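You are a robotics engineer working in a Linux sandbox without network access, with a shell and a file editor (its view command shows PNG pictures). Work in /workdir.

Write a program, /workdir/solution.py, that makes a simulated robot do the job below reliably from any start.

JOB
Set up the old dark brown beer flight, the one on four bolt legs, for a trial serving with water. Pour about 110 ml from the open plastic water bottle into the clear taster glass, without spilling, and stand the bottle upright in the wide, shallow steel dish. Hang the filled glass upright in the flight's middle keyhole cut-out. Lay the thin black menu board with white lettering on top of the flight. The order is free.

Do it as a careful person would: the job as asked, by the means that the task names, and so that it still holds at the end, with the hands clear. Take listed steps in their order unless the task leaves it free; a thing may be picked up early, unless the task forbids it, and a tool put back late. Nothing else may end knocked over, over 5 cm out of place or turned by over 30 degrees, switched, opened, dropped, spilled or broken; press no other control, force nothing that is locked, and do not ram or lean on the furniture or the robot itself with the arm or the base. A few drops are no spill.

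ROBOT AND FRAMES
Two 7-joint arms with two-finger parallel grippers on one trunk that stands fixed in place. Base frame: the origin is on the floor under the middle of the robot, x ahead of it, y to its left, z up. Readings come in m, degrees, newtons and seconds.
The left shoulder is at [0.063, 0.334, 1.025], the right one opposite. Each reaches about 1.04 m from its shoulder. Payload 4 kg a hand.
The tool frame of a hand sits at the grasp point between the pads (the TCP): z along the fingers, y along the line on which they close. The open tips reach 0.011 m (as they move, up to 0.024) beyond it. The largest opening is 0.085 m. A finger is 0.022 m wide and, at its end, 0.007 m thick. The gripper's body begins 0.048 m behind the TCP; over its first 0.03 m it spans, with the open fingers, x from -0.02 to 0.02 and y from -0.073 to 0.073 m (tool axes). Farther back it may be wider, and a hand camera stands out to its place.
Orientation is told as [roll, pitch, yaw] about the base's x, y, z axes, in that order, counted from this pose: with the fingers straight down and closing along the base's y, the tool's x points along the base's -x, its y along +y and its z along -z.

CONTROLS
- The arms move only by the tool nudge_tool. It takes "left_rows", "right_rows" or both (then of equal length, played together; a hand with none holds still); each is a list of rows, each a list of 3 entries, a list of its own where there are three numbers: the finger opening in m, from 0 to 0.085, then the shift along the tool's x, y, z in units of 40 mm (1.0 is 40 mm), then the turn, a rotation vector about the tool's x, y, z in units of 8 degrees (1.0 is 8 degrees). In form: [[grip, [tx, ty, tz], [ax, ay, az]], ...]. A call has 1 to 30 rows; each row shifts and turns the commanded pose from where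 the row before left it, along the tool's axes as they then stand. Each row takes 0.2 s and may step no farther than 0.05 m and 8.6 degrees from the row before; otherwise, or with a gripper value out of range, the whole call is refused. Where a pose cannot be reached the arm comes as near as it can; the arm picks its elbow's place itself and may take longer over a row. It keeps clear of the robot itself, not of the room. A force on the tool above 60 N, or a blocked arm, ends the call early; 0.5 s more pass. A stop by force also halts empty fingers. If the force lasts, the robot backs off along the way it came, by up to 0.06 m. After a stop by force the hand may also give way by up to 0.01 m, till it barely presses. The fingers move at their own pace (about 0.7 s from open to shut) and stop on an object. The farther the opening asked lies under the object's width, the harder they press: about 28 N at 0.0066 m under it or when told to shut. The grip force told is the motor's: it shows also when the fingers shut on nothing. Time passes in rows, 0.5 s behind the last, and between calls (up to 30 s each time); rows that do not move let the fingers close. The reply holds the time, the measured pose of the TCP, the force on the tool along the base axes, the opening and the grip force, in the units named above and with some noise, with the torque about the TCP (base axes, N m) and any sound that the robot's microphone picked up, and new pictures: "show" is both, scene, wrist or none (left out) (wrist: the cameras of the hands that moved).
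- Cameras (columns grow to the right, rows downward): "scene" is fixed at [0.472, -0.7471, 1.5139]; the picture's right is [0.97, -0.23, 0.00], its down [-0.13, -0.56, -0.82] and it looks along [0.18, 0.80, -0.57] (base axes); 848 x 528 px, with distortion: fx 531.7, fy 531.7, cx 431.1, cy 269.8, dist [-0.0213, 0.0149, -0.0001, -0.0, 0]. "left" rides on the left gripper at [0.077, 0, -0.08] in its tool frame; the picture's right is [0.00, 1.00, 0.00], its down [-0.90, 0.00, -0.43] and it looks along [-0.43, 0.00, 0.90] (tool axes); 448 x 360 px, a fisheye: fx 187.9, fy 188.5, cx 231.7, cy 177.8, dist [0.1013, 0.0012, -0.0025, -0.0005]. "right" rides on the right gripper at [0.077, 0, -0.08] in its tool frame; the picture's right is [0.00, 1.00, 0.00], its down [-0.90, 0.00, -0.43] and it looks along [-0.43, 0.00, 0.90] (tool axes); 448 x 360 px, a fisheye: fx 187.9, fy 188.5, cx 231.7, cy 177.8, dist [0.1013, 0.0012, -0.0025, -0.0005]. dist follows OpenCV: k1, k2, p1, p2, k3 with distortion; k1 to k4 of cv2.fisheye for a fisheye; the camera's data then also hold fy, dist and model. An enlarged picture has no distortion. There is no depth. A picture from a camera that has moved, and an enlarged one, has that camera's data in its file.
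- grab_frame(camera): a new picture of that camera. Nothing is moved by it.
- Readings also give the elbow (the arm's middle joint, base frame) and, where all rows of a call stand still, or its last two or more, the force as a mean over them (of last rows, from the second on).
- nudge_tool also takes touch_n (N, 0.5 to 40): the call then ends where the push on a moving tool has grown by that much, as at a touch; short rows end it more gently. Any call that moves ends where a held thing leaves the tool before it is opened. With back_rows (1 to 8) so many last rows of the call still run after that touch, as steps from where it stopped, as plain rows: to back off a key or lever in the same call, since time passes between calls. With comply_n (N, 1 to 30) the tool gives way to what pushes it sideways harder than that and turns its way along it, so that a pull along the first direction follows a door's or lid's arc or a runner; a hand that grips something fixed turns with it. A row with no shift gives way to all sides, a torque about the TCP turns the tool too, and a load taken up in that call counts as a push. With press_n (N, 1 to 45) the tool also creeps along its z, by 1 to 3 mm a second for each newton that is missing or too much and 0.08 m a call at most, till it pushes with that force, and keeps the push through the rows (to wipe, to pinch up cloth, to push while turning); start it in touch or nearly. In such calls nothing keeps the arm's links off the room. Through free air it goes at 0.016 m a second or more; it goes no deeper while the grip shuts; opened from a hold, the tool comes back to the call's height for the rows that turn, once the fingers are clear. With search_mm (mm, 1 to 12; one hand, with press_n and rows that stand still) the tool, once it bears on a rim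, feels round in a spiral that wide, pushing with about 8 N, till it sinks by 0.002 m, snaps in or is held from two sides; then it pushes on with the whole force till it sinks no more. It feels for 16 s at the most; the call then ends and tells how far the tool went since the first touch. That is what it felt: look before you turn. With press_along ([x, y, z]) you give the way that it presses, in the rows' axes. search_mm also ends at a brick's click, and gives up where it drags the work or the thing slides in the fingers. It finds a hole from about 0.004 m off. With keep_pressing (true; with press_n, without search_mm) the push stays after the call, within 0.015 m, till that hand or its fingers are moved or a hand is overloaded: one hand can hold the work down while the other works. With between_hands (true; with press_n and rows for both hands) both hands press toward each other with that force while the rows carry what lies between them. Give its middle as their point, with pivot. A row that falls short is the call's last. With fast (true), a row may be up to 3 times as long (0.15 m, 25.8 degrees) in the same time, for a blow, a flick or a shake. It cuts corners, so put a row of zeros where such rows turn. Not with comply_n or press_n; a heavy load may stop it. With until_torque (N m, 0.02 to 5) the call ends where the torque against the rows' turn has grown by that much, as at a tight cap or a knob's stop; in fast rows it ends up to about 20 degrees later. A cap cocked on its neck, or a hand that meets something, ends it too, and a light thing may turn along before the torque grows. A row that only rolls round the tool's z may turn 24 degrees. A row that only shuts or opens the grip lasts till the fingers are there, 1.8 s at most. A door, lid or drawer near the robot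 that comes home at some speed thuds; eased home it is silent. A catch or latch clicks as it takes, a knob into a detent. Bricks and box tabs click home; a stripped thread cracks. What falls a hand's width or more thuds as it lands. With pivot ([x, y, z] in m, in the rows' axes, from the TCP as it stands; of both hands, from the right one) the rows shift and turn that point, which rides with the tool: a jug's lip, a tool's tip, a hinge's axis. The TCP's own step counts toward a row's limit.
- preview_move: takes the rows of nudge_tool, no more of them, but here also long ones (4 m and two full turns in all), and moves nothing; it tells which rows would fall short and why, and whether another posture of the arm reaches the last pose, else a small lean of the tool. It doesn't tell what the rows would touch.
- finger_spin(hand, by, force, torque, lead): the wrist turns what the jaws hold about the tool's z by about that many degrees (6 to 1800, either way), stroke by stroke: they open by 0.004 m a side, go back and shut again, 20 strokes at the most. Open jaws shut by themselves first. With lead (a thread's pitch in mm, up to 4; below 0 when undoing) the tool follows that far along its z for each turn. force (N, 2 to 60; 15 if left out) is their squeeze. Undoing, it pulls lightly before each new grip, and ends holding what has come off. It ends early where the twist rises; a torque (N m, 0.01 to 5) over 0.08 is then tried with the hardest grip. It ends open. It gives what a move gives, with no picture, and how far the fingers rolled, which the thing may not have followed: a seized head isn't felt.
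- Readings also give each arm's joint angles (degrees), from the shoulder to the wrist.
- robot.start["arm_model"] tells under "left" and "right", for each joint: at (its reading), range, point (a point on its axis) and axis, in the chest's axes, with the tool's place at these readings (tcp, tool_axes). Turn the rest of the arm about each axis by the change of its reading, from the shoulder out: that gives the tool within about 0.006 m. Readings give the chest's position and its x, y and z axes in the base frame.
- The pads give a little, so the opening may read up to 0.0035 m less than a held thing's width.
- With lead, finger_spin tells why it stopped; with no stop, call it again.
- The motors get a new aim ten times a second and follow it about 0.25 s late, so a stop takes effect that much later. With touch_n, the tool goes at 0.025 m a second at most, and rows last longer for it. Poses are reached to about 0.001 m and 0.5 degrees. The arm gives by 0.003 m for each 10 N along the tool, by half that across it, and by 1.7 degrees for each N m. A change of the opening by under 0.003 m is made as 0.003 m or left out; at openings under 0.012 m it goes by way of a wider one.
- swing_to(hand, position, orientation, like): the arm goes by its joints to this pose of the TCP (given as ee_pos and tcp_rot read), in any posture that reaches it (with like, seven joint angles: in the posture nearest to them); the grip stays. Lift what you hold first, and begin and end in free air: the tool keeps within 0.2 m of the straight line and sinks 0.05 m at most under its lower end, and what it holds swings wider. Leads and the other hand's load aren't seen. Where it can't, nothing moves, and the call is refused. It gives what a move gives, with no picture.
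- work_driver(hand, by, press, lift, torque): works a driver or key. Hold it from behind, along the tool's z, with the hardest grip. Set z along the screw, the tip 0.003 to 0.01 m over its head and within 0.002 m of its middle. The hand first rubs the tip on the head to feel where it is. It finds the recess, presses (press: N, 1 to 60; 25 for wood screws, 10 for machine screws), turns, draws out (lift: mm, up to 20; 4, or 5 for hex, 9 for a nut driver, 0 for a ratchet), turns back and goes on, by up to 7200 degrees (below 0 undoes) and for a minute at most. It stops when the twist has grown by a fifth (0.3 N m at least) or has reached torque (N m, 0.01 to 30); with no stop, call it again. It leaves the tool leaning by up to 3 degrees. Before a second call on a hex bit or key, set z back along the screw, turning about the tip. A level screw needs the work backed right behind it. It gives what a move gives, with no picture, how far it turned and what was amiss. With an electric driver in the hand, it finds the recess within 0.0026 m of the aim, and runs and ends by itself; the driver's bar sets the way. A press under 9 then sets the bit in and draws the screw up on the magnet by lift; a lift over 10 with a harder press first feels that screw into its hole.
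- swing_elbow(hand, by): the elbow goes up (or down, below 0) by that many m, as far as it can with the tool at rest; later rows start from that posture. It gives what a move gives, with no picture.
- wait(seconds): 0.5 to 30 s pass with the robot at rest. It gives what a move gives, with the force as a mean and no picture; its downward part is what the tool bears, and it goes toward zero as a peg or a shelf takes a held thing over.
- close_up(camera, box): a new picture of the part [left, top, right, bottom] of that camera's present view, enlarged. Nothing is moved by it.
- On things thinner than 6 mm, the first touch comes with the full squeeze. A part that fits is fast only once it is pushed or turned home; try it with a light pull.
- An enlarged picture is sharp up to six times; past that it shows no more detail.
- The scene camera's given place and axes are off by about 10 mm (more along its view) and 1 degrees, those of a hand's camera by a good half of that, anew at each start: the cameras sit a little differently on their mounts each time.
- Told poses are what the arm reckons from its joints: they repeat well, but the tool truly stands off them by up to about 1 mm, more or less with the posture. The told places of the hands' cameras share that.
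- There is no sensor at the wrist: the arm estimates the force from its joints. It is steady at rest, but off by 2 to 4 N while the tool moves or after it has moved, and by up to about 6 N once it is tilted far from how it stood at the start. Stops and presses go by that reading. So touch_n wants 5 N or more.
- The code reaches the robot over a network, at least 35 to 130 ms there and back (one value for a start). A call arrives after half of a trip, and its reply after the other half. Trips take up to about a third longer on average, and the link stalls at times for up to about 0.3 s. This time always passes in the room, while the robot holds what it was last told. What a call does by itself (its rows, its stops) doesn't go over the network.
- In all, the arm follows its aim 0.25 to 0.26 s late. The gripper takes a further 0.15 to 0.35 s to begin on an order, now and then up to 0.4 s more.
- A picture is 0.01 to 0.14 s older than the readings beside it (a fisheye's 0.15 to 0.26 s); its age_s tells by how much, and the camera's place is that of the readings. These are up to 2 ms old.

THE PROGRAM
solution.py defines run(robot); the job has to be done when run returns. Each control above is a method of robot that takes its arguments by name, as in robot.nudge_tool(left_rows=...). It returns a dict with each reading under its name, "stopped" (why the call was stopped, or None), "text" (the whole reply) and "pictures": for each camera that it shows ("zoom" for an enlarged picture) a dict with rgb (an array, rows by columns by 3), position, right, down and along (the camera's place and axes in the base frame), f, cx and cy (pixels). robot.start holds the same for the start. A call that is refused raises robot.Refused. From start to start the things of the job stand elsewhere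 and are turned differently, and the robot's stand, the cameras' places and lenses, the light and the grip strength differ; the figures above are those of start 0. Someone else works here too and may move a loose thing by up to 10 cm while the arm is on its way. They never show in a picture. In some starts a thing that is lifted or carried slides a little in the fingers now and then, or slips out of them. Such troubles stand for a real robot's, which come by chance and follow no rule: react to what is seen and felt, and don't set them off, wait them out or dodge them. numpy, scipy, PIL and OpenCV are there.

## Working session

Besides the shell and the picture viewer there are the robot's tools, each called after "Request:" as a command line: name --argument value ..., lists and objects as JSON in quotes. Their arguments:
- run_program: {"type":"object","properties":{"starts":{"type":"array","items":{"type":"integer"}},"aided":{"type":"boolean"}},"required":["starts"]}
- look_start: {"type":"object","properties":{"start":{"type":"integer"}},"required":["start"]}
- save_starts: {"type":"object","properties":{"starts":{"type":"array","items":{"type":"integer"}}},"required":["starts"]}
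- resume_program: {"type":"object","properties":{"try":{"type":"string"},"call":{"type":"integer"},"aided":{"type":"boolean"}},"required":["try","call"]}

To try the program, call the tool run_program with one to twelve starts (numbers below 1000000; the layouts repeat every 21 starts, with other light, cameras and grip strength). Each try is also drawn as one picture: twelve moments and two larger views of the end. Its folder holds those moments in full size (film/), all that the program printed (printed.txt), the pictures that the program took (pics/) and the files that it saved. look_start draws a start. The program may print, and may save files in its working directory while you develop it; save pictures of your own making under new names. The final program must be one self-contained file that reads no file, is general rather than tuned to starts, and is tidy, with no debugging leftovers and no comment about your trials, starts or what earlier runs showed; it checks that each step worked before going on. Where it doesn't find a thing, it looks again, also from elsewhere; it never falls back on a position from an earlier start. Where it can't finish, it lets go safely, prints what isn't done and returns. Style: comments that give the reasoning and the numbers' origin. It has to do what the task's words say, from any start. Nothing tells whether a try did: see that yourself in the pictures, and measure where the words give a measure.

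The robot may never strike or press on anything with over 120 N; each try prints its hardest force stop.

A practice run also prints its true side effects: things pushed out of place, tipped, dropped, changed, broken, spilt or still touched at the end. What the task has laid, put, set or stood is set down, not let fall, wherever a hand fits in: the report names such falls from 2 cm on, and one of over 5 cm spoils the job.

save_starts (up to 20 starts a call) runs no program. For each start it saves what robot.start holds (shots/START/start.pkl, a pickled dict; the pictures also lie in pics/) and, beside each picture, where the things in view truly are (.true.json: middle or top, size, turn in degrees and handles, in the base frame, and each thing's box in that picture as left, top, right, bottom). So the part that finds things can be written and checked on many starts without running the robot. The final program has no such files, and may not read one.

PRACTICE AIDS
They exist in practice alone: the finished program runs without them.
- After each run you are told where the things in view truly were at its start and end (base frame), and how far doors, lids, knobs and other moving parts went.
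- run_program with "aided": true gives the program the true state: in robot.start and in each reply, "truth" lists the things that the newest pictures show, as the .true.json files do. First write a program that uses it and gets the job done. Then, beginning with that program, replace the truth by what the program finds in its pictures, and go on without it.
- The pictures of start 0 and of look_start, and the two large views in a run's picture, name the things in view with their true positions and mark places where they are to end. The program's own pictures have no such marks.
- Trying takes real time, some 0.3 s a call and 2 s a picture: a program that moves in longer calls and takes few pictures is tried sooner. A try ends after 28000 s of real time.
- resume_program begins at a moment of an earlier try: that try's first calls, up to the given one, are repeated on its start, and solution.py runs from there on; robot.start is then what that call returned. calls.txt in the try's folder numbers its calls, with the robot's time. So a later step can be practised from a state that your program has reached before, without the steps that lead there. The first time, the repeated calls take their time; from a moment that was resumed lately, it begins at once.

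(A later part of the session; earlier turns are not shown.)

```bash
cd /workdir; sed -n 420,760p src/p4_job.py
```

```text
        note('put spot %d level %.2f swerve %.2f az %.0f lean %.0f' % (spot[best], level[best], swerve[best], azimuth_of(goals[best][:3, 2]), lean_of(spots[spot[best]])))
        arm.go(start[best], *([middle[best]] if swerve[best] else []), end[best], raised(goals[best], over))
        return spot[best], [(ways[:, [best]], postures[:, [best]]) for ways, postures in tracks[3:]]

    def lower(self, arm, spot, sink, leave):
        """Lowers the thing till it touches or has gone sink past the spot, opens, and backs away."""
        goal, height = spot @ arm.grip, 0.016
        arm.go(raised(goal, height), pace=(0.008, 3))
        for _ in range(2):  # the force reading drifts by 4 N, so an early touch has to come twice
            # At 1.5 mm a row the stop, which acts 0.25 s late, lets the push grow by 6 N more at most.
            heights = np.linspace(height, -sink, 2 + int((height + sink) / 0.0015))[1:]
            arm.follow(raised(goal, heights), touch_n=7)
            height = place(arm.aim)[2] - place(goal)[2]
            note('down: aim %.4f real %.4f force %s' % (height, place(arm.pose)[2] - place(goal)[2], self.readings[arm.side + '_contact_force']))
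            if height < 0.005:
                break
        self.check_grip(arm)
        self.release(arm)
        arm.go(backed(arm.aim, leave), pace=(0.015, 4))

    def release(self, arm):
        """Opens the hand, and takes what it held to stand right under it till a look tells better."""
        thing, pose = arm.thing, arm.pose @ inverse(arm.grip)
        x, y, z = place(pose)
        rests = frame([(x, y, level) for level in self.levels(thing)]) @ turn(Z, azimuth_of(pose[:3, 0]))
        under = [rest for rest in rests[1:] if place(rest)[2] < z + 0.01 and self.plausible(thing, rest)]
        self.at[thing] = under[-1] if under else rests[0]
        if thing is GLASS and is_toppled(pose):
            self.at[thing] = frame((x, y, self.bench)) @ turn(Z, azimuth_of(pose[:3, 2])) @ TOPPLED_GLASS.rest
        arm.thing = arm.grip = None
        arm.set_opening(LET_GO[thing])

    def put(self, arm, support, spots, cost, over, sink, leave):
        """Sets the held thing down at the best of the spots (its poses in the support's frame).

        The holding hand's camera is half blind, so the other hand looks at the support and
        the thing before it goes down.
        """
        thing, watcher = arm.thing, self.other(arm)
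        best, tracks = self.carry(arm, self.at[support] @ spots, cost, over, leave)
        edge = circle(1, 0, np.arange(0, 360, 45)) * [*support.half, 0] + support.height * Z
        self.post_watcher(arm, np.zeros(1), tracks, slice(1), *self.lookouts(support), support, edge)
        self.check_grip(arm, watcher)
        spot = self.at[support] @ spots[best]
        arm.go(*raised(spot @ arm.grip, [over, 0.016]), pace=(0.008, 3))
        self.check_grip(arm, watcher)
        self.lower(arm, spot, sink, leave)
        self.look_again(thing, arm)
        self.park(watcher)

    def put_aside(self, arm):
        """Sets the held thing down where it was taken, or on the bench near there."""
        taken = self.at[arm.thing]
        rests, cost = turn(Z, [azimuth_of(taken[:3, 0])]), np.zeros(1)
        if is_toppled(taken):  # upright if the grip allows that; else crosswise in the open, for a better grip
            rests = np.r_[turn(Z, np.arange(-180, 180, 30)), turn(Z, [-90, 90]) @ TOPPLED_GLASS.rest]
            cost = np.r_[np.zeros(12), 20, 20]
        x, y, rest = combinations((0, -0.08, 0.08, -0.16), (0, 0.08, -0.08), range(len(rests)))
        spots = frame(np.c_[x, y, 0 * x] + [*place(taken)[:2], self.bench]) @ rests[rest.astype(int)]
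        spare = clearance(carried(spots, skin(arm.thing)), self.room()[1:]).min(1)  # from all but the bench
        cost = cost[rest.astype(int)] + 30 * np.hypot(x, y) + 150 * np.maximum(0.06 - spare, 0)
        cost[(spare < 0.008) | (place(spots)[:, 0] < BENCH_FRONT + 0.06)] = np.inf
        spots, cost = np.r_[spots, taken[None]], np.r_[cost, 40 if is_toppled(taken) else -1]
        best, _ = self.carry(arm, spots, cost, over=0.03, leave=0.06)
        self.lower(arm, spots[best], sink=0.005, leave=0.06)

    # ---- the menu board

    def board_covers_keyhole(self):
        x, y, z = place(inverse(self.at[BOARD]) @ self.at[FLIGHT] @ frame((FLIGHT.keyhole_x, 0, FLIGHT.height)))
        beside = np.linalg.norm(np.maximum(np.abs([x, y]) - BOARD.half, 0))
        return abs(z) < 0.02 and beside < FLIGHT.keyhole_radius + 0.003

    def board_is_laid(self):
        """It lies level on the flight and leaves the middle keyhole free."""
        x, y, z = apply(inverse(self.at[FLIGHT]) @ self.at[BOARD], BOARD.rim[:, 0]).T
        on_top = abs(z - FLIGHT.height).max() < 0.008 and abs(x).max() < 0.09 and abs(y).max() < 0.15
        return on_top and not self.board_covers_keyhole()

    def lay_board(self):
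        """Pinches the board by its long edges and lays it on the strip behind the keyholes."""
        arm, width = self.left, 2 * BOARD.half[0]
        if arm.thing is None:
            if self.board_is_laid():
                return
            # The hand leans along the board, which keeps its camera over it and its wrist low.
            side, lean, offset = combinations((1, -1), (12, 25), (0, 0.03, -0.03))
            # The tips are sent 5 mm past the board on its offcut. Where it lies flat, they are sent
            # 8 mm, so that their corners bear on the ground with about 20 N and catch its 2 mm edges.
            depth = 0.005 if abs(place(self.at[BOARD])[2] - self.bench - OFFCUT) < 0.005 else 0.008
            reach = fingertip(width) * np.cos(np.radians(lean)) + 0.011 * np.sin(np.radians(lean))
            grips = aimed(np.c_[0 * side, side * offset, reach - depth], -90 * side, 90 - lean)
            cost = (25 - lean) / 5 + (0.03 - offset) / 0.03
            self.take(arm, BOARD, grips, cost, stops=(0.12, 0.05), opening=width + 0.024)
        # To reach far, the hand has to tip forward. Then the near finger comes down on the
        # flight first, and the board settles from there: by 0.02 m at 30 degrees.
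        half_turn, tip = combinations((0, 180), range(0, 33, 4))
        spots = frame(0.034 * X) @ turn(Y, -tip) @ turn(Z, half_turn)
        fingers = carried(spots @ arm.grip, hand_spheres(width))
        lowest = np.minimum((fingers[..., 2] - fingers[..., 3]).min(1), apply(spots, BOARD.rim[:, 0])[..., 2].min(1))
        spots = raised(spots, FLIGHT.height + 0.001 - lowest)
        self.put(arm, FLIGHT, spots, tip / 3, over=0.025, sink=0, leave=0.04)
        if not self.board_is_laid():
            raise Trouble("the menu board does not lie where it should")

    # ---- the bottle

    def take_bottle(self):
        # The pads lie just under the shoulder, high enough to pass over the flights beside it.
        azimuth, pitch, height = combinations(range(-45, 91, 7), (20, 30), (0.105, 0.122))
        grips = frame(axes=self.at[BOTTLE][:3, :3].T) @ aimed(np.outer(height, Z), azimuth, pitch)
        cost = (pitch - 20) / 5 + (height - 0.105) * 40 + (azimuth / 60) ** 2
        self.take(self.right, BOTTLE, grips, cost, stops=(0.16, 0.1, 0.06), opening=OPEN)

    def pouring(self, tilt, heading, hand):
        """The tool's pose with the bottle tilted toward a heading; hand is the fingers' azimuth from it."""
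        grip = self.right.grip
        height, short = (np.interp(tilt, POUR_PATH[:, 0], column) for column in POUR_PATH.T[1:])
        lip = frame((-short, 0, GLASS.height + height))
        bottle = lip @ turn(Y, tilt) @ frame((-0.011, 0, -BOTTLE.height))
        spin = turn(Z, hand - azimuth_of(np.cross(Z, grip[:3, 1])))
        return frame(place(self.at[GLASS])) @ turn(Z, heading) @ bottle @ spin @ grip

    def pour(self):
        """The right hand pours into the hanging glass, and the left one watches the level."""
        arm, watcher = self.right, self.left
        self.hang_glass()  # nothing to do, unless a look has shown it elsewhere
        if self.water > PORTION - 8:
            return
        if arm.thing is not None and place(arm.grip)[2] > 0.138:  # it has slid till the pads are on its shoulder
            self.put_aside(arm)
        if arm.thing is None:
            self.take_bottle()
        # The bottle tips mostly by a roll of the wrist, so the pads bear its weight by their shape.
        heading, hand = combinations(range(-180, 180, 15), (-85, -70, -55, 55, 70, 85))
        route = [self.pouring(tilt, heading, hand) for tilt in POUR_PATH[:, 0]]
        lifted = raised(arm.aim, place(route[0][0])[2] - place(arm.aim)[2])
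        body, room = arm.body(), self.room()
        cost, tracks = arm.rate_route([(way, body, room) for way in [lifted] + route], 2.0 * (abs(hand) < 60))
        self.choose(cost, "pour")
        # From 0.2 m away and 30 degrees above, the whole waterline shows under the rim.
        azimuth, back, height = combinations(range(-40, 41, 10), (0.15, 0.19), (0.08, 0.1, 0.14))
        spots = self.at[FLIGHT] @ SEAT @ aimed(circle(-back, height, azimuth), azimuth, 20)
        spot_cost = 20 * (abs(height - 0.1) + back - 0.15) + (azimuth / 15) ** 2
        wall = circle(0.018, 0.075, np.arange(0, 360, 45))
        best = self.post_watcher(arm, cost, tracks, slice(-3, None), spots, spot_cost, GLASS, wall)
        way = heading[best], hand[best]
        note('pour heading %.0f hand %.0f' % way)
        arm.go(lifted, self.pouring(0, *way))
        try:
            for start, end in ((0, 45), (45, READY), (READY, READY)):
                self.check_grip(arm, watcher)
                glass = self.look_again(GLASS, watcher)
                self.tip(way, start, end)
            self.dose(way, glass)
        finally:
            if arm.holding:
                self.tip(way, lean_of(arm.aim @ inverse(arm.grip)), 0)

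    def tip(self, way, start, end):
        """Tilts the bottle along the pouring path, easing in and out at 3 degrees a row at most."""
        shares = np.linspace(0, 1, 2 + int(abs(end - start) / 2))[1:]
        self.right.go(self.pouring(start, *way))
        self.right.trace([self.pouring(tilt, *way) for tilt in start + (end - start) * shares ** 2 * (3 - 2 * shares)])

    def dose(self, way, glass):
        """Tilts on in small steps while the left hand's camera, which sees the glass at that pose, reads the level."""
        arm, watcher = self.right, self.left
        box = watcher.box_around(GLASS, glass, 0.004)
        gauge = Gauge(glass, watcher.look(box))
        tilt = READY

        def measure():
            volume = gauge.read(watcher.look(box))
            self.water = self.water if volume is None else volume
            note('t %.2f tilt %.2f real %.2f water %.1f' % (self.readings['t'], tilt, lean_of(arm.pose @ inverse(arm.grip)), self.water))
            return self.readings["t"], self.water

        for _ in range(4):  # the pour, and top-ups if it falls short
            record = [measure()]
            try:
                while True:
                    record.append(measure())
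                    # The water sloshes by about 3 ml, so a line is laid through the last readings.
                    times, volumes = np.transpose(record[-4:])
                    flow, water = np.polyfit(times - times[-1], volumes, 1) if len(times) > 2 else (0, volumes[-1])
                    # From a picture to the end of the stream 0.5 s pass, and the next picture is 0.8 s away.
                    # A level that seems to sink is misread: then it is measured at rest.
                    if water + (0.5 + 0.4) * flow > PORTION or volumes[-1] < volumes[-2] - 10:
                        break
                    # At 89 degrees the bottle holds about 150 ml; if none has come by then, more tilt won't do.
                    if tilt >= (89 if self.water < 2 else POUR_PATH[-1, 0]):
                        raise Trouble("no more water arrives in the glass")
                    # A degree lets out 22 ml, which takes some seconds. The stream is let thin out
                    # to 2 ml/s toward the end, where a late stop then adds little.
                    wanted = 2 + (PORTION - water) / 10
                    tilt += np.clip((wanted - flow) / 12, 0, 1)
                    arm.trace([self.pouring(tilt, *way)])
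                    self.check_grip(arm)
            finally:  # whatever ends the pour, the stream is cut at once
                arm.trace([self.pouring(tilt - back, *way) for back in (4, 7)])
            arm.call("wait", seconds=2)
            measure()
            if self.water > PORTION - 5:
                return
            tilt -= 1
            self.tip(way, tilt - 6, tilt)

    def bottle_is_in_dish(self):
        return self.is_over(self.at[BOTTLE], DISH, frame(), 0.035)

    def stand_bottle(self):
        arm = self.right
        if arm.thing is None:
            if self.bottle_is_in_dish():
                return
            self.take_bottle()
        azimuth = np.arange(-45, 136, 10)
        spots = frame(DISH_FLOOR * Z) @ turn(Z, azimuth - azimuth_of(arm.grip[:3, 2]))
        cost = abs(azimuth - azimuth_of(arm.aim[:3, 2])) / 90
        self.put(arm, DISH, spots, cost, over=0.065, sink=0.005, leave=0.08)
        if not self.bottle_is_in_dish():
            raise Trouble("the bottle does not stand in the dish")

    # ---- the glass

    def glass_is_hung(self):
        return np.linalg.norm(place(self.at[GLASS]) - place(self.at[FLIGHT] @ SEAT)) < 0.012

    def stand_glass_up(self):
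        """Takes the toppled glass wherever along it there is room, and stands it on the bench."""
        if self.left.thing is None:
            roll, pitch, height = combinations(range(-30, 31, 15), range(-37, 41, 8), (0.04, 0.06, 0.08))
            grips = aimed(np.outer(height, Z), roll, pitch)  # its own x points down, so these come from above
            wrist = height + 0.3 * np.sin(np.radians(pitch))  # its height over the bench once the glass stands
            cost = abs(roll) / 15 + 50 * abs(height - 0.07) + 12 * (wrist < 0.12)
            self.take(self.left, GLASS, grips, cost, stops=(0.12, 0.06), opening=OPEN)
        self.put_aside(self.left)
        if is_toppled(self.at[GLASS]):
            raise Trouble("the glass still lies on its side")

    def hang_glass(self):
        """Holds the glass just under its rim and lowers it into the keyhole from above."""
        arm, sunk = self.left, FLIGHT.height - place(SEAT)[2]
        if is_toppled(self.at[GLASS]):
            self.stand_glass_up()
        if arm.thing is None:
            if self.glass_is_hung():
                return
            if self.board_covers_keyhole():
                raise Trouble("the menu board covers the keyhole")
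            azimuth, pitch = combinations(range(-120, 76, 10), (25, 35, 45))
            # As low as it can be with the fingertips 7 mm over the plank when the glass hangs.
            below = 0.011 * np.cos(np.radians(pitch)) + fingertip(0.064) * np.sin(np.radians(pitch))
            grips = frame(axes=self.at[GLASS][:3, :3].T) @ aimed(np.outer(sunk + 0.007 + below, Z), azimuth, pitch)
            cost = abs(pitch - 30) / 10 + ((azimuth + 20) / 70) ** 2
            self.take(arm, GLASS, grips, cost, stops=(0.12, 0.06), opening=OPEN)
        azimuth = np.arange(-80, 41, 10)
        spots = SEAT @ turn(Z, azimuth - azimuth_of(arm.grip[:3, 2]))
        cost = abs(azimuth - azimuth_of(arm.aim[:3, 2])) / 90
        self.put(arm, FLIGHT, spots, cost, over=sunk + 0.03, sink=0.002, leave=0.08)
        if not self.glass_is_hung():
            raise Trouble("the glass does not hang in the middle keyhole")

    # ---- the whole

    def recover(self):
        """After a trouble: notices what has slipped out, and looks for what is lost."""
        for arm in (self.left, self.right):
            if arm.thing is not None and not arm.holding:
                self.lost.add(arm.thing)
                self.dropped.add(arm.thing)
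                self.release(arm)
        if self.retries in (4, 8) and self.bench is not None:  # start afresh, with a new look and a new grip
            self.free_hands()
            for arm in (self.left, self.right):
                self.park(arm)
            self.survey()
        for thing in THINGS:
            if thing in self.lost:
                self.find(thing)

    def attempt(self, what, *parts):
        """Each step begins from what is held and seen, so after a trouble it can simply be run again."""
        for self.retries in range(12):
            try:
                for part in parts:
                    part()
                return True
            except (Trouble, ValueError) as trouble:  # a ValueError is a fit that had nothing to work on
                print(f"Trouble while trying to {what}: {trouble}.")
        return False

    def free_hands(self):
        for arm in (self.left, self.right):
            if arm.holding:
                self.put_aside(arm)
            elif arm.thing is not None:
                self.release(arm)
        if self.bench is not None:  # before that is known, the hands have not come down
            for arm in (self.left, self.right):
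                self.withdraw(arm)

    def let_go(self):
        """The last resort where no clear place is found: straight down, till the thing rests on something."""
        for arm in (self.left, self.right):
            if arm.holding:
                arm.follow(raised(arm.aim, -np.arange(0, place(arm.aim)[2] - self.bench, 0.003)), touch_n=10)
                self.release(arm)

    def get_clear(self):
        return self.attempt("free the hands", self.free_hands) or self.attempt("let go", self.let_go, self.free_hands)

    def run(self):
        """The board goes first, as the hand that lays it passes over the keyholes."""
        look, hang, pour = "look over the bench", "hang the glass", "pour the water"
        steps = [(look, self.survey, None), ("lay the menu board on the flight", self.lay_board, look),
                 (hang, self.hang_glass, look), (pour, self.pour, hang),
                 ("stand the bottle in the dish", self.stand_bottle, pour)]
        undone = [what for what, _, _ in steps]
        for what, step, needed in 2 * steps:  # in a second round, what was in the way may have gone
            if what in undone and needed not in undone:
                if self.attempt(what, self.recover, step):
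                    undone.remove(what)
                elif not self.get_clear():
                    break
        if not self.get_clear():
            undone.append("free the hands")
        print("Not done: " + "; ".join(undone) + "." if undone else f"Done, with {self.water:.0f} ml in the glass.")


def run(robot):
    Job(robot).run()
```

```bash
cd /workdir; cat src/head.txt src/p1_geometry.py src/p3_motion.py
```

```text
"""Sets up the old beer flight for a trial serving with water.

The order is free, so the water comes last and no full glass is ever carried: the left hand
lays the menu board on the flight and hangs the empty glass in the middle keyhole. The right
hand fills it there, while the left hand's camera reads the level, and stands the bottle in
the dish.

Things are found by fitting their outlines to the hand cameras' pictures, and every move
is chosen from many candidates with a model of the arms and of what stands on the bench.
Lengths are in m, angles in degrees.
"""

import itertools

import cv2
import numpy as np
from scipy.ndimage import gaussian_filter
from scipy.optimize import least_squares
from scipy.spatial.transform import Rotation


class Trouble(Exception):
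    """A step did not work; the text says what was seen or felt."""


# --------------------------------------------------------------------------
# Poses: 4 x 4 matrices in the base frame, in stacks where that saves time.
# --------------------------------------------------------------------------

X, Y, Z = np.eye(3)
FINGERS_DOWN = np.diag([-1.0, 1.0, -1.0])  # the tool's axes at roll = pitch = yaw = 0


def frame(position=(0, 0, 0), axes=np.eye(3)):
    position, axes = np.asarray(position, float), np.asarray(axes, float)
    pose = np.zeros(np.broadcast_shapes(position.shape[:-1], axes.shape[:-2]) + (4, 4))
    pose[..., :3, :3], pose[..., :3, 3], pose[..., 3, 3] = axes, position, 1
    return pose


def turn(axis, degrees):
    """Rotation about a unit axis through the origin."""
    vectors = np.radians(np.asarray(degrees, float))[..., None] * axis
    axes = Rotation.from_rotvec(vectors.reshape(-1, 3)).as_matrix()
    return frame(axes=axes.reshape(vectors.shape[:-1] + (3, 3)))


def rotation_vector(axes):
    return Rotation.from_matrix(axes.reshape(-1, 3, 3)).as_rotvec().reshape(axes.shape[:-1])


inverse = np.linalg.inv


def place(pose):
    return pose[..., :3, 3]


def apply(pose, points):
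    """Points (..., n, 3) of a pose's own frame, in the frame around it."""
    return points @ np.swapaxes(pose[..., :3, :3], -1, -2) + pose[..., None, :3, 3]


def raised(pose, height):
    return frame(np.multiply.outer(height, Z)) @ pose


def backed(tool, distance):
    """The tool drawn back along its fingers."""
    return tool @ frame(np.multiply.outer(distance, -Z))


def aimed(position, azimuth, pitch):
    """Tool with its fingers toward an azimuth, pitch degrees under level, camera on top."""
    return frame(position) @ turn(Z, azimuth) @ turn(Y, 90 + np.asarray(pitch)) @ turn(Z, 180)


def azimuth_of(vector):
    return np.degrees(np.arctan2(vector[..., 1], vector[..., 0]))


def lean_of(pose):
    """Degrees between a pose's z and the vertical."""
    return np.degrees(np.arccos(np.clip(pose[..., 2, 2], -1, 1)))


def gap(a, b):
    """Distance (m) and angle (degrees) between two poses."""
    step = inverse(a) @ b
    angle = np.linalg.norm(rotation_vector(step[..., :3, :3]), axis=-1)
    return np.linalg.norm(place(step), axis=-1), np.degrees(angle)


def blend(a, b, shares):
    """Poses on the straight way from a to b; the shares make the first axis."""
    a, b = np.broadcast_arrays(a, b)
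    shares = np.reshape(shares, (-1,) + (1,) * (a.ndim - 1))
    vectors = shares * rotation_vector((inverse(a) @ b)[..., :3, :3])
    turns = Rotation.from_rotvec(vectors.reshape(-1, 3)).as_matrix().reshape(vectors.shape + (3,))
    return frame(place(a) + shares * (place(b) - place(a)), a[..., :3, :3] @ turns)


def combinations(*ranges):
    """Every combination of the ranges, as one array for each range."""
    return np.array(list(itertools.product(*ranges)), float).T




# --------------------------------------------------------------------------
# Room to move. What moves is a set of spheres (x, y, z, radius); what stands
# is a set of upright blocks (x, y, yaw, half x, half y, corner radius, foot, top).
# --------------------------------------------------------------------------

def block(pose, half, foot, top, radius=0.0, middle=(0, 0)):
    x, y, z = apply(pose, np.array([[*middle, 0.0]]))[0]
    return [x, y, np.arctan2(pose[1, 0], pose[0, 0]), *half, radius, z + foot, z + top]


def blocks_around(spheres):
    x, y, z, r = np.reshape(spheres, (-1, 4)).T
    return np.c_[x, y, 0 * x, 0 * x, 0 * x, r, z - r, z + r]


def carried(pose, spheres):
    points = apply(pose, spheres[:, :3])
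    return np.concatenate([points, np.broadcast_to(spheres[:, 3:], points.shape[:-1] + (1,))], -1)


def clearance(spheres, blocks):
    """For sets of spheres (n, m, 4): the least distance (n, len(blocks)) to each block."""
    x, y, z, radius = np.moveaxis(spheres.astype(np.float32), -1, 0)[..., None]
    bx, by, yaw, half_x, half_y, corner, foot, top = np.asarray(blocks, np.float32).T
    dx, dy, cos, sin = x - bx, y - by, np.cos(yaw), np.sin(yaw)
    u, v = np.maximum(abs(dx * cos + dy * sin) - half_x, 0), np.maximum(abs(dy * cos - dx * sin) - half_y, 0)
    level, plumb = np.maximum(np.sqrt(u * u + v * v) - corner, 0), np.maximum(np.maximum(foot - z, z - top), 0)
    return (np.sqrt(level * level + plumb * plumb) - radius).min(-2)


def crowding(room):
    """The cost of passing close: none from 25 mm on, and no way at all under 2 mm."""
    nearest = np.sort(room, -1)[..., :3]
    cost = ((np.maximum(0.025 - nearest, 0) / 0.008) ** 2).sum(-1)
    return np.where(nearest[..., 0] < 0.002, np.inf, cost)


OPEN = 0.085


def fingertip(opening):
    """How far the tips reach past the TCP: 0.011 m when open, 0.024 shut, on a link 0.057 long."""
    return np.sqrt(0.057 ** 2 - (opening / 2 - 0.005) ** 2) - 0.032


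def hand_spheres(opening):
    y, tip = opening / 2, fingertip(opening)
    finger = np.array([(-0.006, y + 0.004, tip - 0.005, 0.005), (0.006, y + 0.004, tip - 0.005, 0.005),
                       (0, y + 0.006, -0.006, 0.012), (0, y + 0.011, -0.032, 0.016),
                       (0, y / 2 + 0.031, -0.063, 0.021), (0.06, 0.02, -0.155, 0.03)])
    body = [(0, 0, -0.068, 0.022), (0, 0, -0.105, 0.043), (-0.038, 0, -0.11, 0.026), (-0.038, 0, -0.135, 0.026),
            (0.083, 0, -0.093, 0.027), (0, 0, -0.15, 0.047), (0, 0, -0.2, 0.047), (0, 0, -0.25, 0.05)]
    return np.r_[finger, finger * [1, -1, 1, 1], body]


def skin(thing):
    """Points on a thing's surface, as spheres without a radius."""
    if thing is BOARD:
        points = thing.rim[::2, 0]
    else:
        heights = np.linspace(0, thing.height, 2 + int(thing.height / 0.03))[:, None]
        points = circle(thing.radius(heights), heights, np.arange(0, 360, 45)).reshape(-1, 3)
    return np.c_[points, np.zeros(len(points))]


# --------------------------------------------------------------------------
# An arm with its hand and camera
# --------------------------------------------------------------------------

class Arm:
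    WIDE = (90, 10, 374, 250)  # the part of the fisheye picture above the fingers, about 100 degrees

    def __init__(self, robot, side, readings, mount):
        self.robot, self.side, self.readings, self.mount = robot, side, readings, mount
        self.sign = 1 if side == "left" else -1
        model = readings["arm_model"][side]
        chest = frame(readings["chest position"], np.transpose(readings["chest axes"]))
        self.zero = np.array(model["at"], float)
        self.limits = np.array(model["range"], float).T
        self.limits[0, 3] = 12  # an elbow straighter than this gains under 4 mm, less than the model's error
        self.points = apply(chest, np.array(model["point"], float))
        self.axes = np.array(model["axis"], float) @ chest[:3, :3].T
        self.axes /= np.linalg.norm(self.axes, axis=1, keepdims=True)
        self.tool = chest @ frame(model["tcp"], np.transpose(model["tool_axes"]))
        self.aim = self.pose  # rows count from the commanded pose, not the measured one
        self.lens = readings["pictures"][side]
        self.camera = inverse(self.pose) @ View(self.lens, mount).told
        self.opening = OPEN
        self.thing = self.grip = None  # what it holds, and the tool's pose in that thing's frame
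        self.slipped = False
        self.settled = True
        self.failed_swings = []

    # ---- readings

    @property
    def pose(self):
        axes = Rotation.from_euler("xyz", self.readings[self.side + "_tcp_rot"], degrees=True).as_matrix()
        return frame(self.readings[self.side + "_ee_pos"], axes @ FINGERS_DOWN)

    @property
    def joints(self):
        return np.array(self.readings[self.side + "_joint angles"], float)

    @property
    def width(self):
        return self.readings[self.side + "_grip_width"]

    @property
    def holding(self):
        """The fingers are told to shut well under the thing's width, so they tell when it is gone."""
        return self.thing is not None and not self.slipped and self.width > self.opening + 0.004

    def call(self, control, **arguments):
        try:
            reply = getattr(self.robot, control)(**arguments)
        except self.robot.Refused as refusal:
            raise Trouble(f"{control} was refused: {refusal}")
        self.readings.update(reply)
        self.slipped |= "left the tool" in str(reply.get("stopped"))
        return reply

    # ---- the arm's model, for many postures at once

    def forward(self, joints):
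        """Tool poses, and the joints' points and axes."""
        pose, points, axes = np.eye(4), [], []
        for angle, point, axis in zip(np.radians(joints - self.zero).T, self.points, self.axes):
            cross, angle = np.cross(np.eye(3), axis), angle[:, None, None]
            spin = np.eye(3) + np.sin(angle) * cross + (1 - np.cos(angle)) * (cross @ cross)
            pose = pose @ frame(point - spin @ point, spin)
            points.append(pose[:, :3, :3] @ point + place(pose))
            axes.append(pose[:, :3, :3] @ axis)
        return pose @ self.tool, np.stack(points, 1), np.stack(axes, 1)

    def solve(self, joints, goals, rounds=3, elbow_up=False):
        """The least joint motion to the goals, which is how the arm follows rows; and the miss (m)."""
        for left in range(rounds, -1, -1):
            pose, points, axes = self.forward(joints)
            twist = rotation_vector(goals[:, :3, :3] @ np.swapaxes(pose[:, :3, :3], 1, 2))
            miss = np.c_[place(goals) - place(pose), 0.3 * twist]  # 0.3 m: the hand's length
            if left == 0:
                return joints, np.linalg.norm(miss, axis=1)
            rates = np.concatenate([np.cross(axes, place(pose)[:, None] - points), 0.3 * axes], 2)
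            wish = np.zeros_like(joints)
            if elbow_up and left > 4:
                wish[:, 2] = -0.5 * np.radians(joints[:, 2])
                miss -= np.einsum("nji,nj->ni", rates, wish)
            effort = np.linalg.solve(np.swapaxes(rates, 1, 2) @ rates + 1e-4 * np.eye(6), miss[..., None])
            step = np.degrees(wish + (rates @ effort)[..., 0])
            step *= 20 / np.maximum(abs(step).max(1, keepdims=True), 20)
            joints = np.clip(joints + step, *self.limits)

    def link_spheres(self, joints):
        points = self.forward(joints)[1]
        shoulder, elbow, wrist = points[:, 1:2], points[:, 3:4], points[:, 5:6]
        shares = np.linspace(0, 1, 5)[:, None]
        centres = np.concatenate([shoulder + shares[:4] * (elbow - shoulder), elbow + shares * (wrist - elbow)], 1)
        return np.concatenate([centres, np.full(centres.shape[:2] + (1,), 0.058)], 2)

    def body(self):
        """The hand and what it holds, as spheres in the tool's frame."""
        if self.thing is None:
            return hand_spheres(max(self.width, self.opening))
        return np.r_[hand_spheres(self.width), carried(inverse(self.grip), skin(self.thing))]

    def blocks(self, poses=None, joints=None):
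        """The room this arm takes up, now or at the given poses."""
        poses, joints = (self.pose[None], self.joints[None]) if poses is None else (poses, joints)
        spheres = hand_spheres(self.width)
        if self.thing in (BOTTLE, GLASS):
            heights = np.arange(0.02, self.thing.height, 0.04)
            core = np.c_[0 * heights, 0 * heights, heights, self.thing.radius(heights)]
            spheres = np.r_[spheres, carried(inverse(self.grip), core)]
        return blocks_around(np.concatenate([carried(poses, spheres), self.link_spheres(joints)], 1))

    # ---- choosing between routes

    def strain(self, joints):
        """The cost of postures near a joint's limit, or with the wrist straight, where it may whip round."""
        spare = np.minimum(joints - self.limits[0], self.limits[1] - joints).min(1)
        return (np.maximum(14 - spare, 0) / 4) ** 2 + (np.maximum(16 - abs(joints[:, 5]), 0) / 5) ** 2

    def rate_swing(self, goals, blocks, start=None):
        """For each goal the best posture with the elbow up, and the cost of swinging there."""
        start = np.broadcast_to(self.joints if start is None else start, (len(goals), 7))
        wrists = (0, 50), (0, -40), (-70, 50), (70, 50)
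        seeds = [start] + [np.tile([0.0, 10, 0, 90, roll, bend, -40 - roll], (len(goals), 1)) for roll, bend in wrists]
        ends, costs = [], []
        for seed in seeds:
            end, miss = self.solve(seed, goals, rounds=24, elbow_up=True)
            cost = np.where(miss < 0.002, self.strain(end), np.inf)
            cost += ((end - start) ** 2).sum(1) / 200 ** 2 + (end[:, 4] / 130) ** 2
            cost += (np.minimum(end[:, 1], 0) / 25) ** 2 + (end[:, 2] / 25) ** 2  # elbow behind or aside
            room = np.inf
            for joints in np.linspace(start, end, 13)[1:]:
                spheres = np.concatenate([carried(self.forward(joints)[0], self.body()), self.link_spheres(joints)], 1)
                room = np.minimum(room, clearance(spheres, blocks))
            ends.append(end)
            costs.append(cost + crowding(room))
        shunned = sum(8.0 * (gap(goals, goal)[0] < 0.05) for goal in self.failed_swings)
        return np.array(ends)[np.argmin(costs, 0), np.arange(len(goals))], np.min(costs, 0) + shunned

    def rate_route(self, legs, cost, poses=None, joints=None):
        """Adds to each candidate's cost that of its legs: (goals, moving spheres, blocks).

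        Also gives, for each leg, the tool's poses and the joint angles along it.
        """
        cost = np.array(cost, float)
        poses = np.broadcast_to(self.aim if poses is None else poses, (len(cost), 4, 4))
        joints = np.array(np.broadcast_to(self.joints if joints is None else joints, (len(cost), 7)))
        strain, tight, tracks = np.zeros(len(cost)), np.zeros(len(cost)), []
        for goals, spheres, blocks in legs:
            goals, live = np.broadcast_to(goals, poses.shape), np.isfinite(cost + strain + tight)
            if not live.any():
                break
            distance, angle = gap(poses[live], goals[live])
            steps = 1 + int(max(distance.max() / 0.025, angle.max() / 9))
            ways, postures, room = blend(poses, goals, np.arange(1, steps + 1) / steps), [], np.inf
            for way in ways[:, live]:
                joints[live], miss = self.solve(joints[live], way)
                strain[live] = np.maximum(strain[live], np.where(miss < 0.003, self.strain(joints[live]), np.inf))
                moving = np.concatenate([carried(way, spheres), self.link_spheres(joints[live])], 1)
                room = np.minimum(room, clearance(moving, blocks))
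                postures.append(joints.copy())
            tight[live] = np.maximum(tight[live], crowding(room))
            tracks.append((ways, np.array(postures)))
            poses = goals
        return cost + strain + tight, tracks

    # ---- moving

    def rows(self, poses):
        rows = []
        for pose in poses:
            step = inverse(self.aim) @ pose
            spin = np.degrees(rotation_vector(step[:3, :3]))
            rows.append([self.opening, (place(step) / 0.04).tolist(), (spin / 8).tolist()])
            self.aim = pose
        return rows

    def follow(self, poses, **options):
        """Runs through the poses, 0.2 s to each. Gives the reason if the robot stopped early."""
        self.settled = False
        for start in range(0, len(poses), 30):
            rows = self.rows(poses[start:start + 30])
            stopped = self.call("nudge_tool", **{self.side + "_rows": rows}, **options)["stopped"]
            distance, angle = gap(self.pose, self.aim)
            if stopped or distance > 0.008 or angle > 4:
                self.aim = self.pose
                return stopped or f"it fell short by {distance:.3f} m and {angle:.0f} degrees"
        return None

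    def trace(self, poses):
        stopped = self.follow(poses)
        if stopped:
            raise Trouble(f"the {self.side} arm stopped: {stopped}")

    def go(self, *goals, pace=None):
        """Goes straight from goal to goal, easing in and out; pace is m and degrees a row at most."""
        stride, spin = pace or ((0.04, 8) if self.thing is None else (0.02, 5))
        poses = [self.aim]
        for goal in goals:
            distance, angle = gap(poses[-1], goal)
            count = 1 + int(1.5 * max(distance / stride, angle / spin))
            shares = np.arange(1, count + 1) / count
            poses += list(blend(poses[-1], goal, shares ** 2 * (3 - 2 * shares)))
        self.trace(poses[1:])

    def swing(self, goal, joints):
        """Turns all joints evenly into a posture.

        Past 0.2 m from the straight line or 0.05 m under it, swing_to would refuse or go
        another way than the one that was checked, so a wide arc is made in thirds.
        """
        postures = np.linspace(self.joints, joints, 7)
        tools = np.r_[self.forward(postures[:-1])[0], goal[None]]
        off = place(tools) - np.linspace(place(tools[0]), place(goal), 7)
        wide = np.linalg.norm(off, axis=1).max() > 0.17 or off[:, 2].min() < -0.04
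        self.failed_swings.append(goal)  # until it has worked
        for stop in (2, 4, 6) if wide else (6,):
            angles = Rotation.from_matrix(tools[stop, :3, :3] @ FINGERS_DOWN).as_euler("xyz", degrees=True)
            reply = self.call("swing_to", hand=self.side, position=place(tools[stop]).tolist(),
                              orientation=angles.tolist(), like=postures[stop].tolist())
            note('swing %s %d off %s' % (self.side, stop, (self.joints - postures[stop]).round()))
            self.aim, self.settled = tools[stop], False
            if reply["stopped"]:
                self.aim = self.pose
                raise Trouble(f"the {self.side} arm stopped in a swing: {reply['stopped']}")
        self.failed_swings.pop()

    def set_opening(self, opening):
        """The second and third row cover the gripper's late start, up to 0.75 s."""
        self.opening = opening
        self.call("nudge_tool", **{self.side + "_rows": self.rows([self.aim] * 3)})

    # ---- looking

    def look(self, box=WIDE):
        if not self.settled:  # a picture is up to 0.26 s older than the camera's told place
            self.call("wait", seconds=0.5)
            self.settled = True
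        reply = self.call("close_up", camera=self.side, box=[int(edge) for edge in box])
        return View(reply["pictures"]["zoom"], self.mount)

    def box_around(self, thing, pose, margin):
        """The part of the fisheye picture that holds the thing, with a margin (m) all round."""
        sides = [(-half - margin, half + margin) for half in thing.half]
        points = apply(pose, combinations(*sides, (-margin / 2, thing.height + margin / 2)).T)
        x, y, z = apply(inverse(self.pose @ self.camera), points).T
        radius = np.hypot(x, y) + 1e-9
        angle = np.minimum(np.arctan2(radius, z), 1.0)  # farther out an enlargement is too stretched
        scale = self.lens["f"] * angle * (1 + self.lens["dist"][0] * angle ** 2) / radius
        pixels = np.c_[self.lens["cx"] + scale * x, self.lens["cy"] + scale * y]
        size = np.array(np.shape(self.lens["rgb"])[1::-1])
        low = np.clip(pixels.min(0) - 4, 0, size - 60)
        return (*low, *np.clip(pixels.max(0) + 4, low + 60, size))
```

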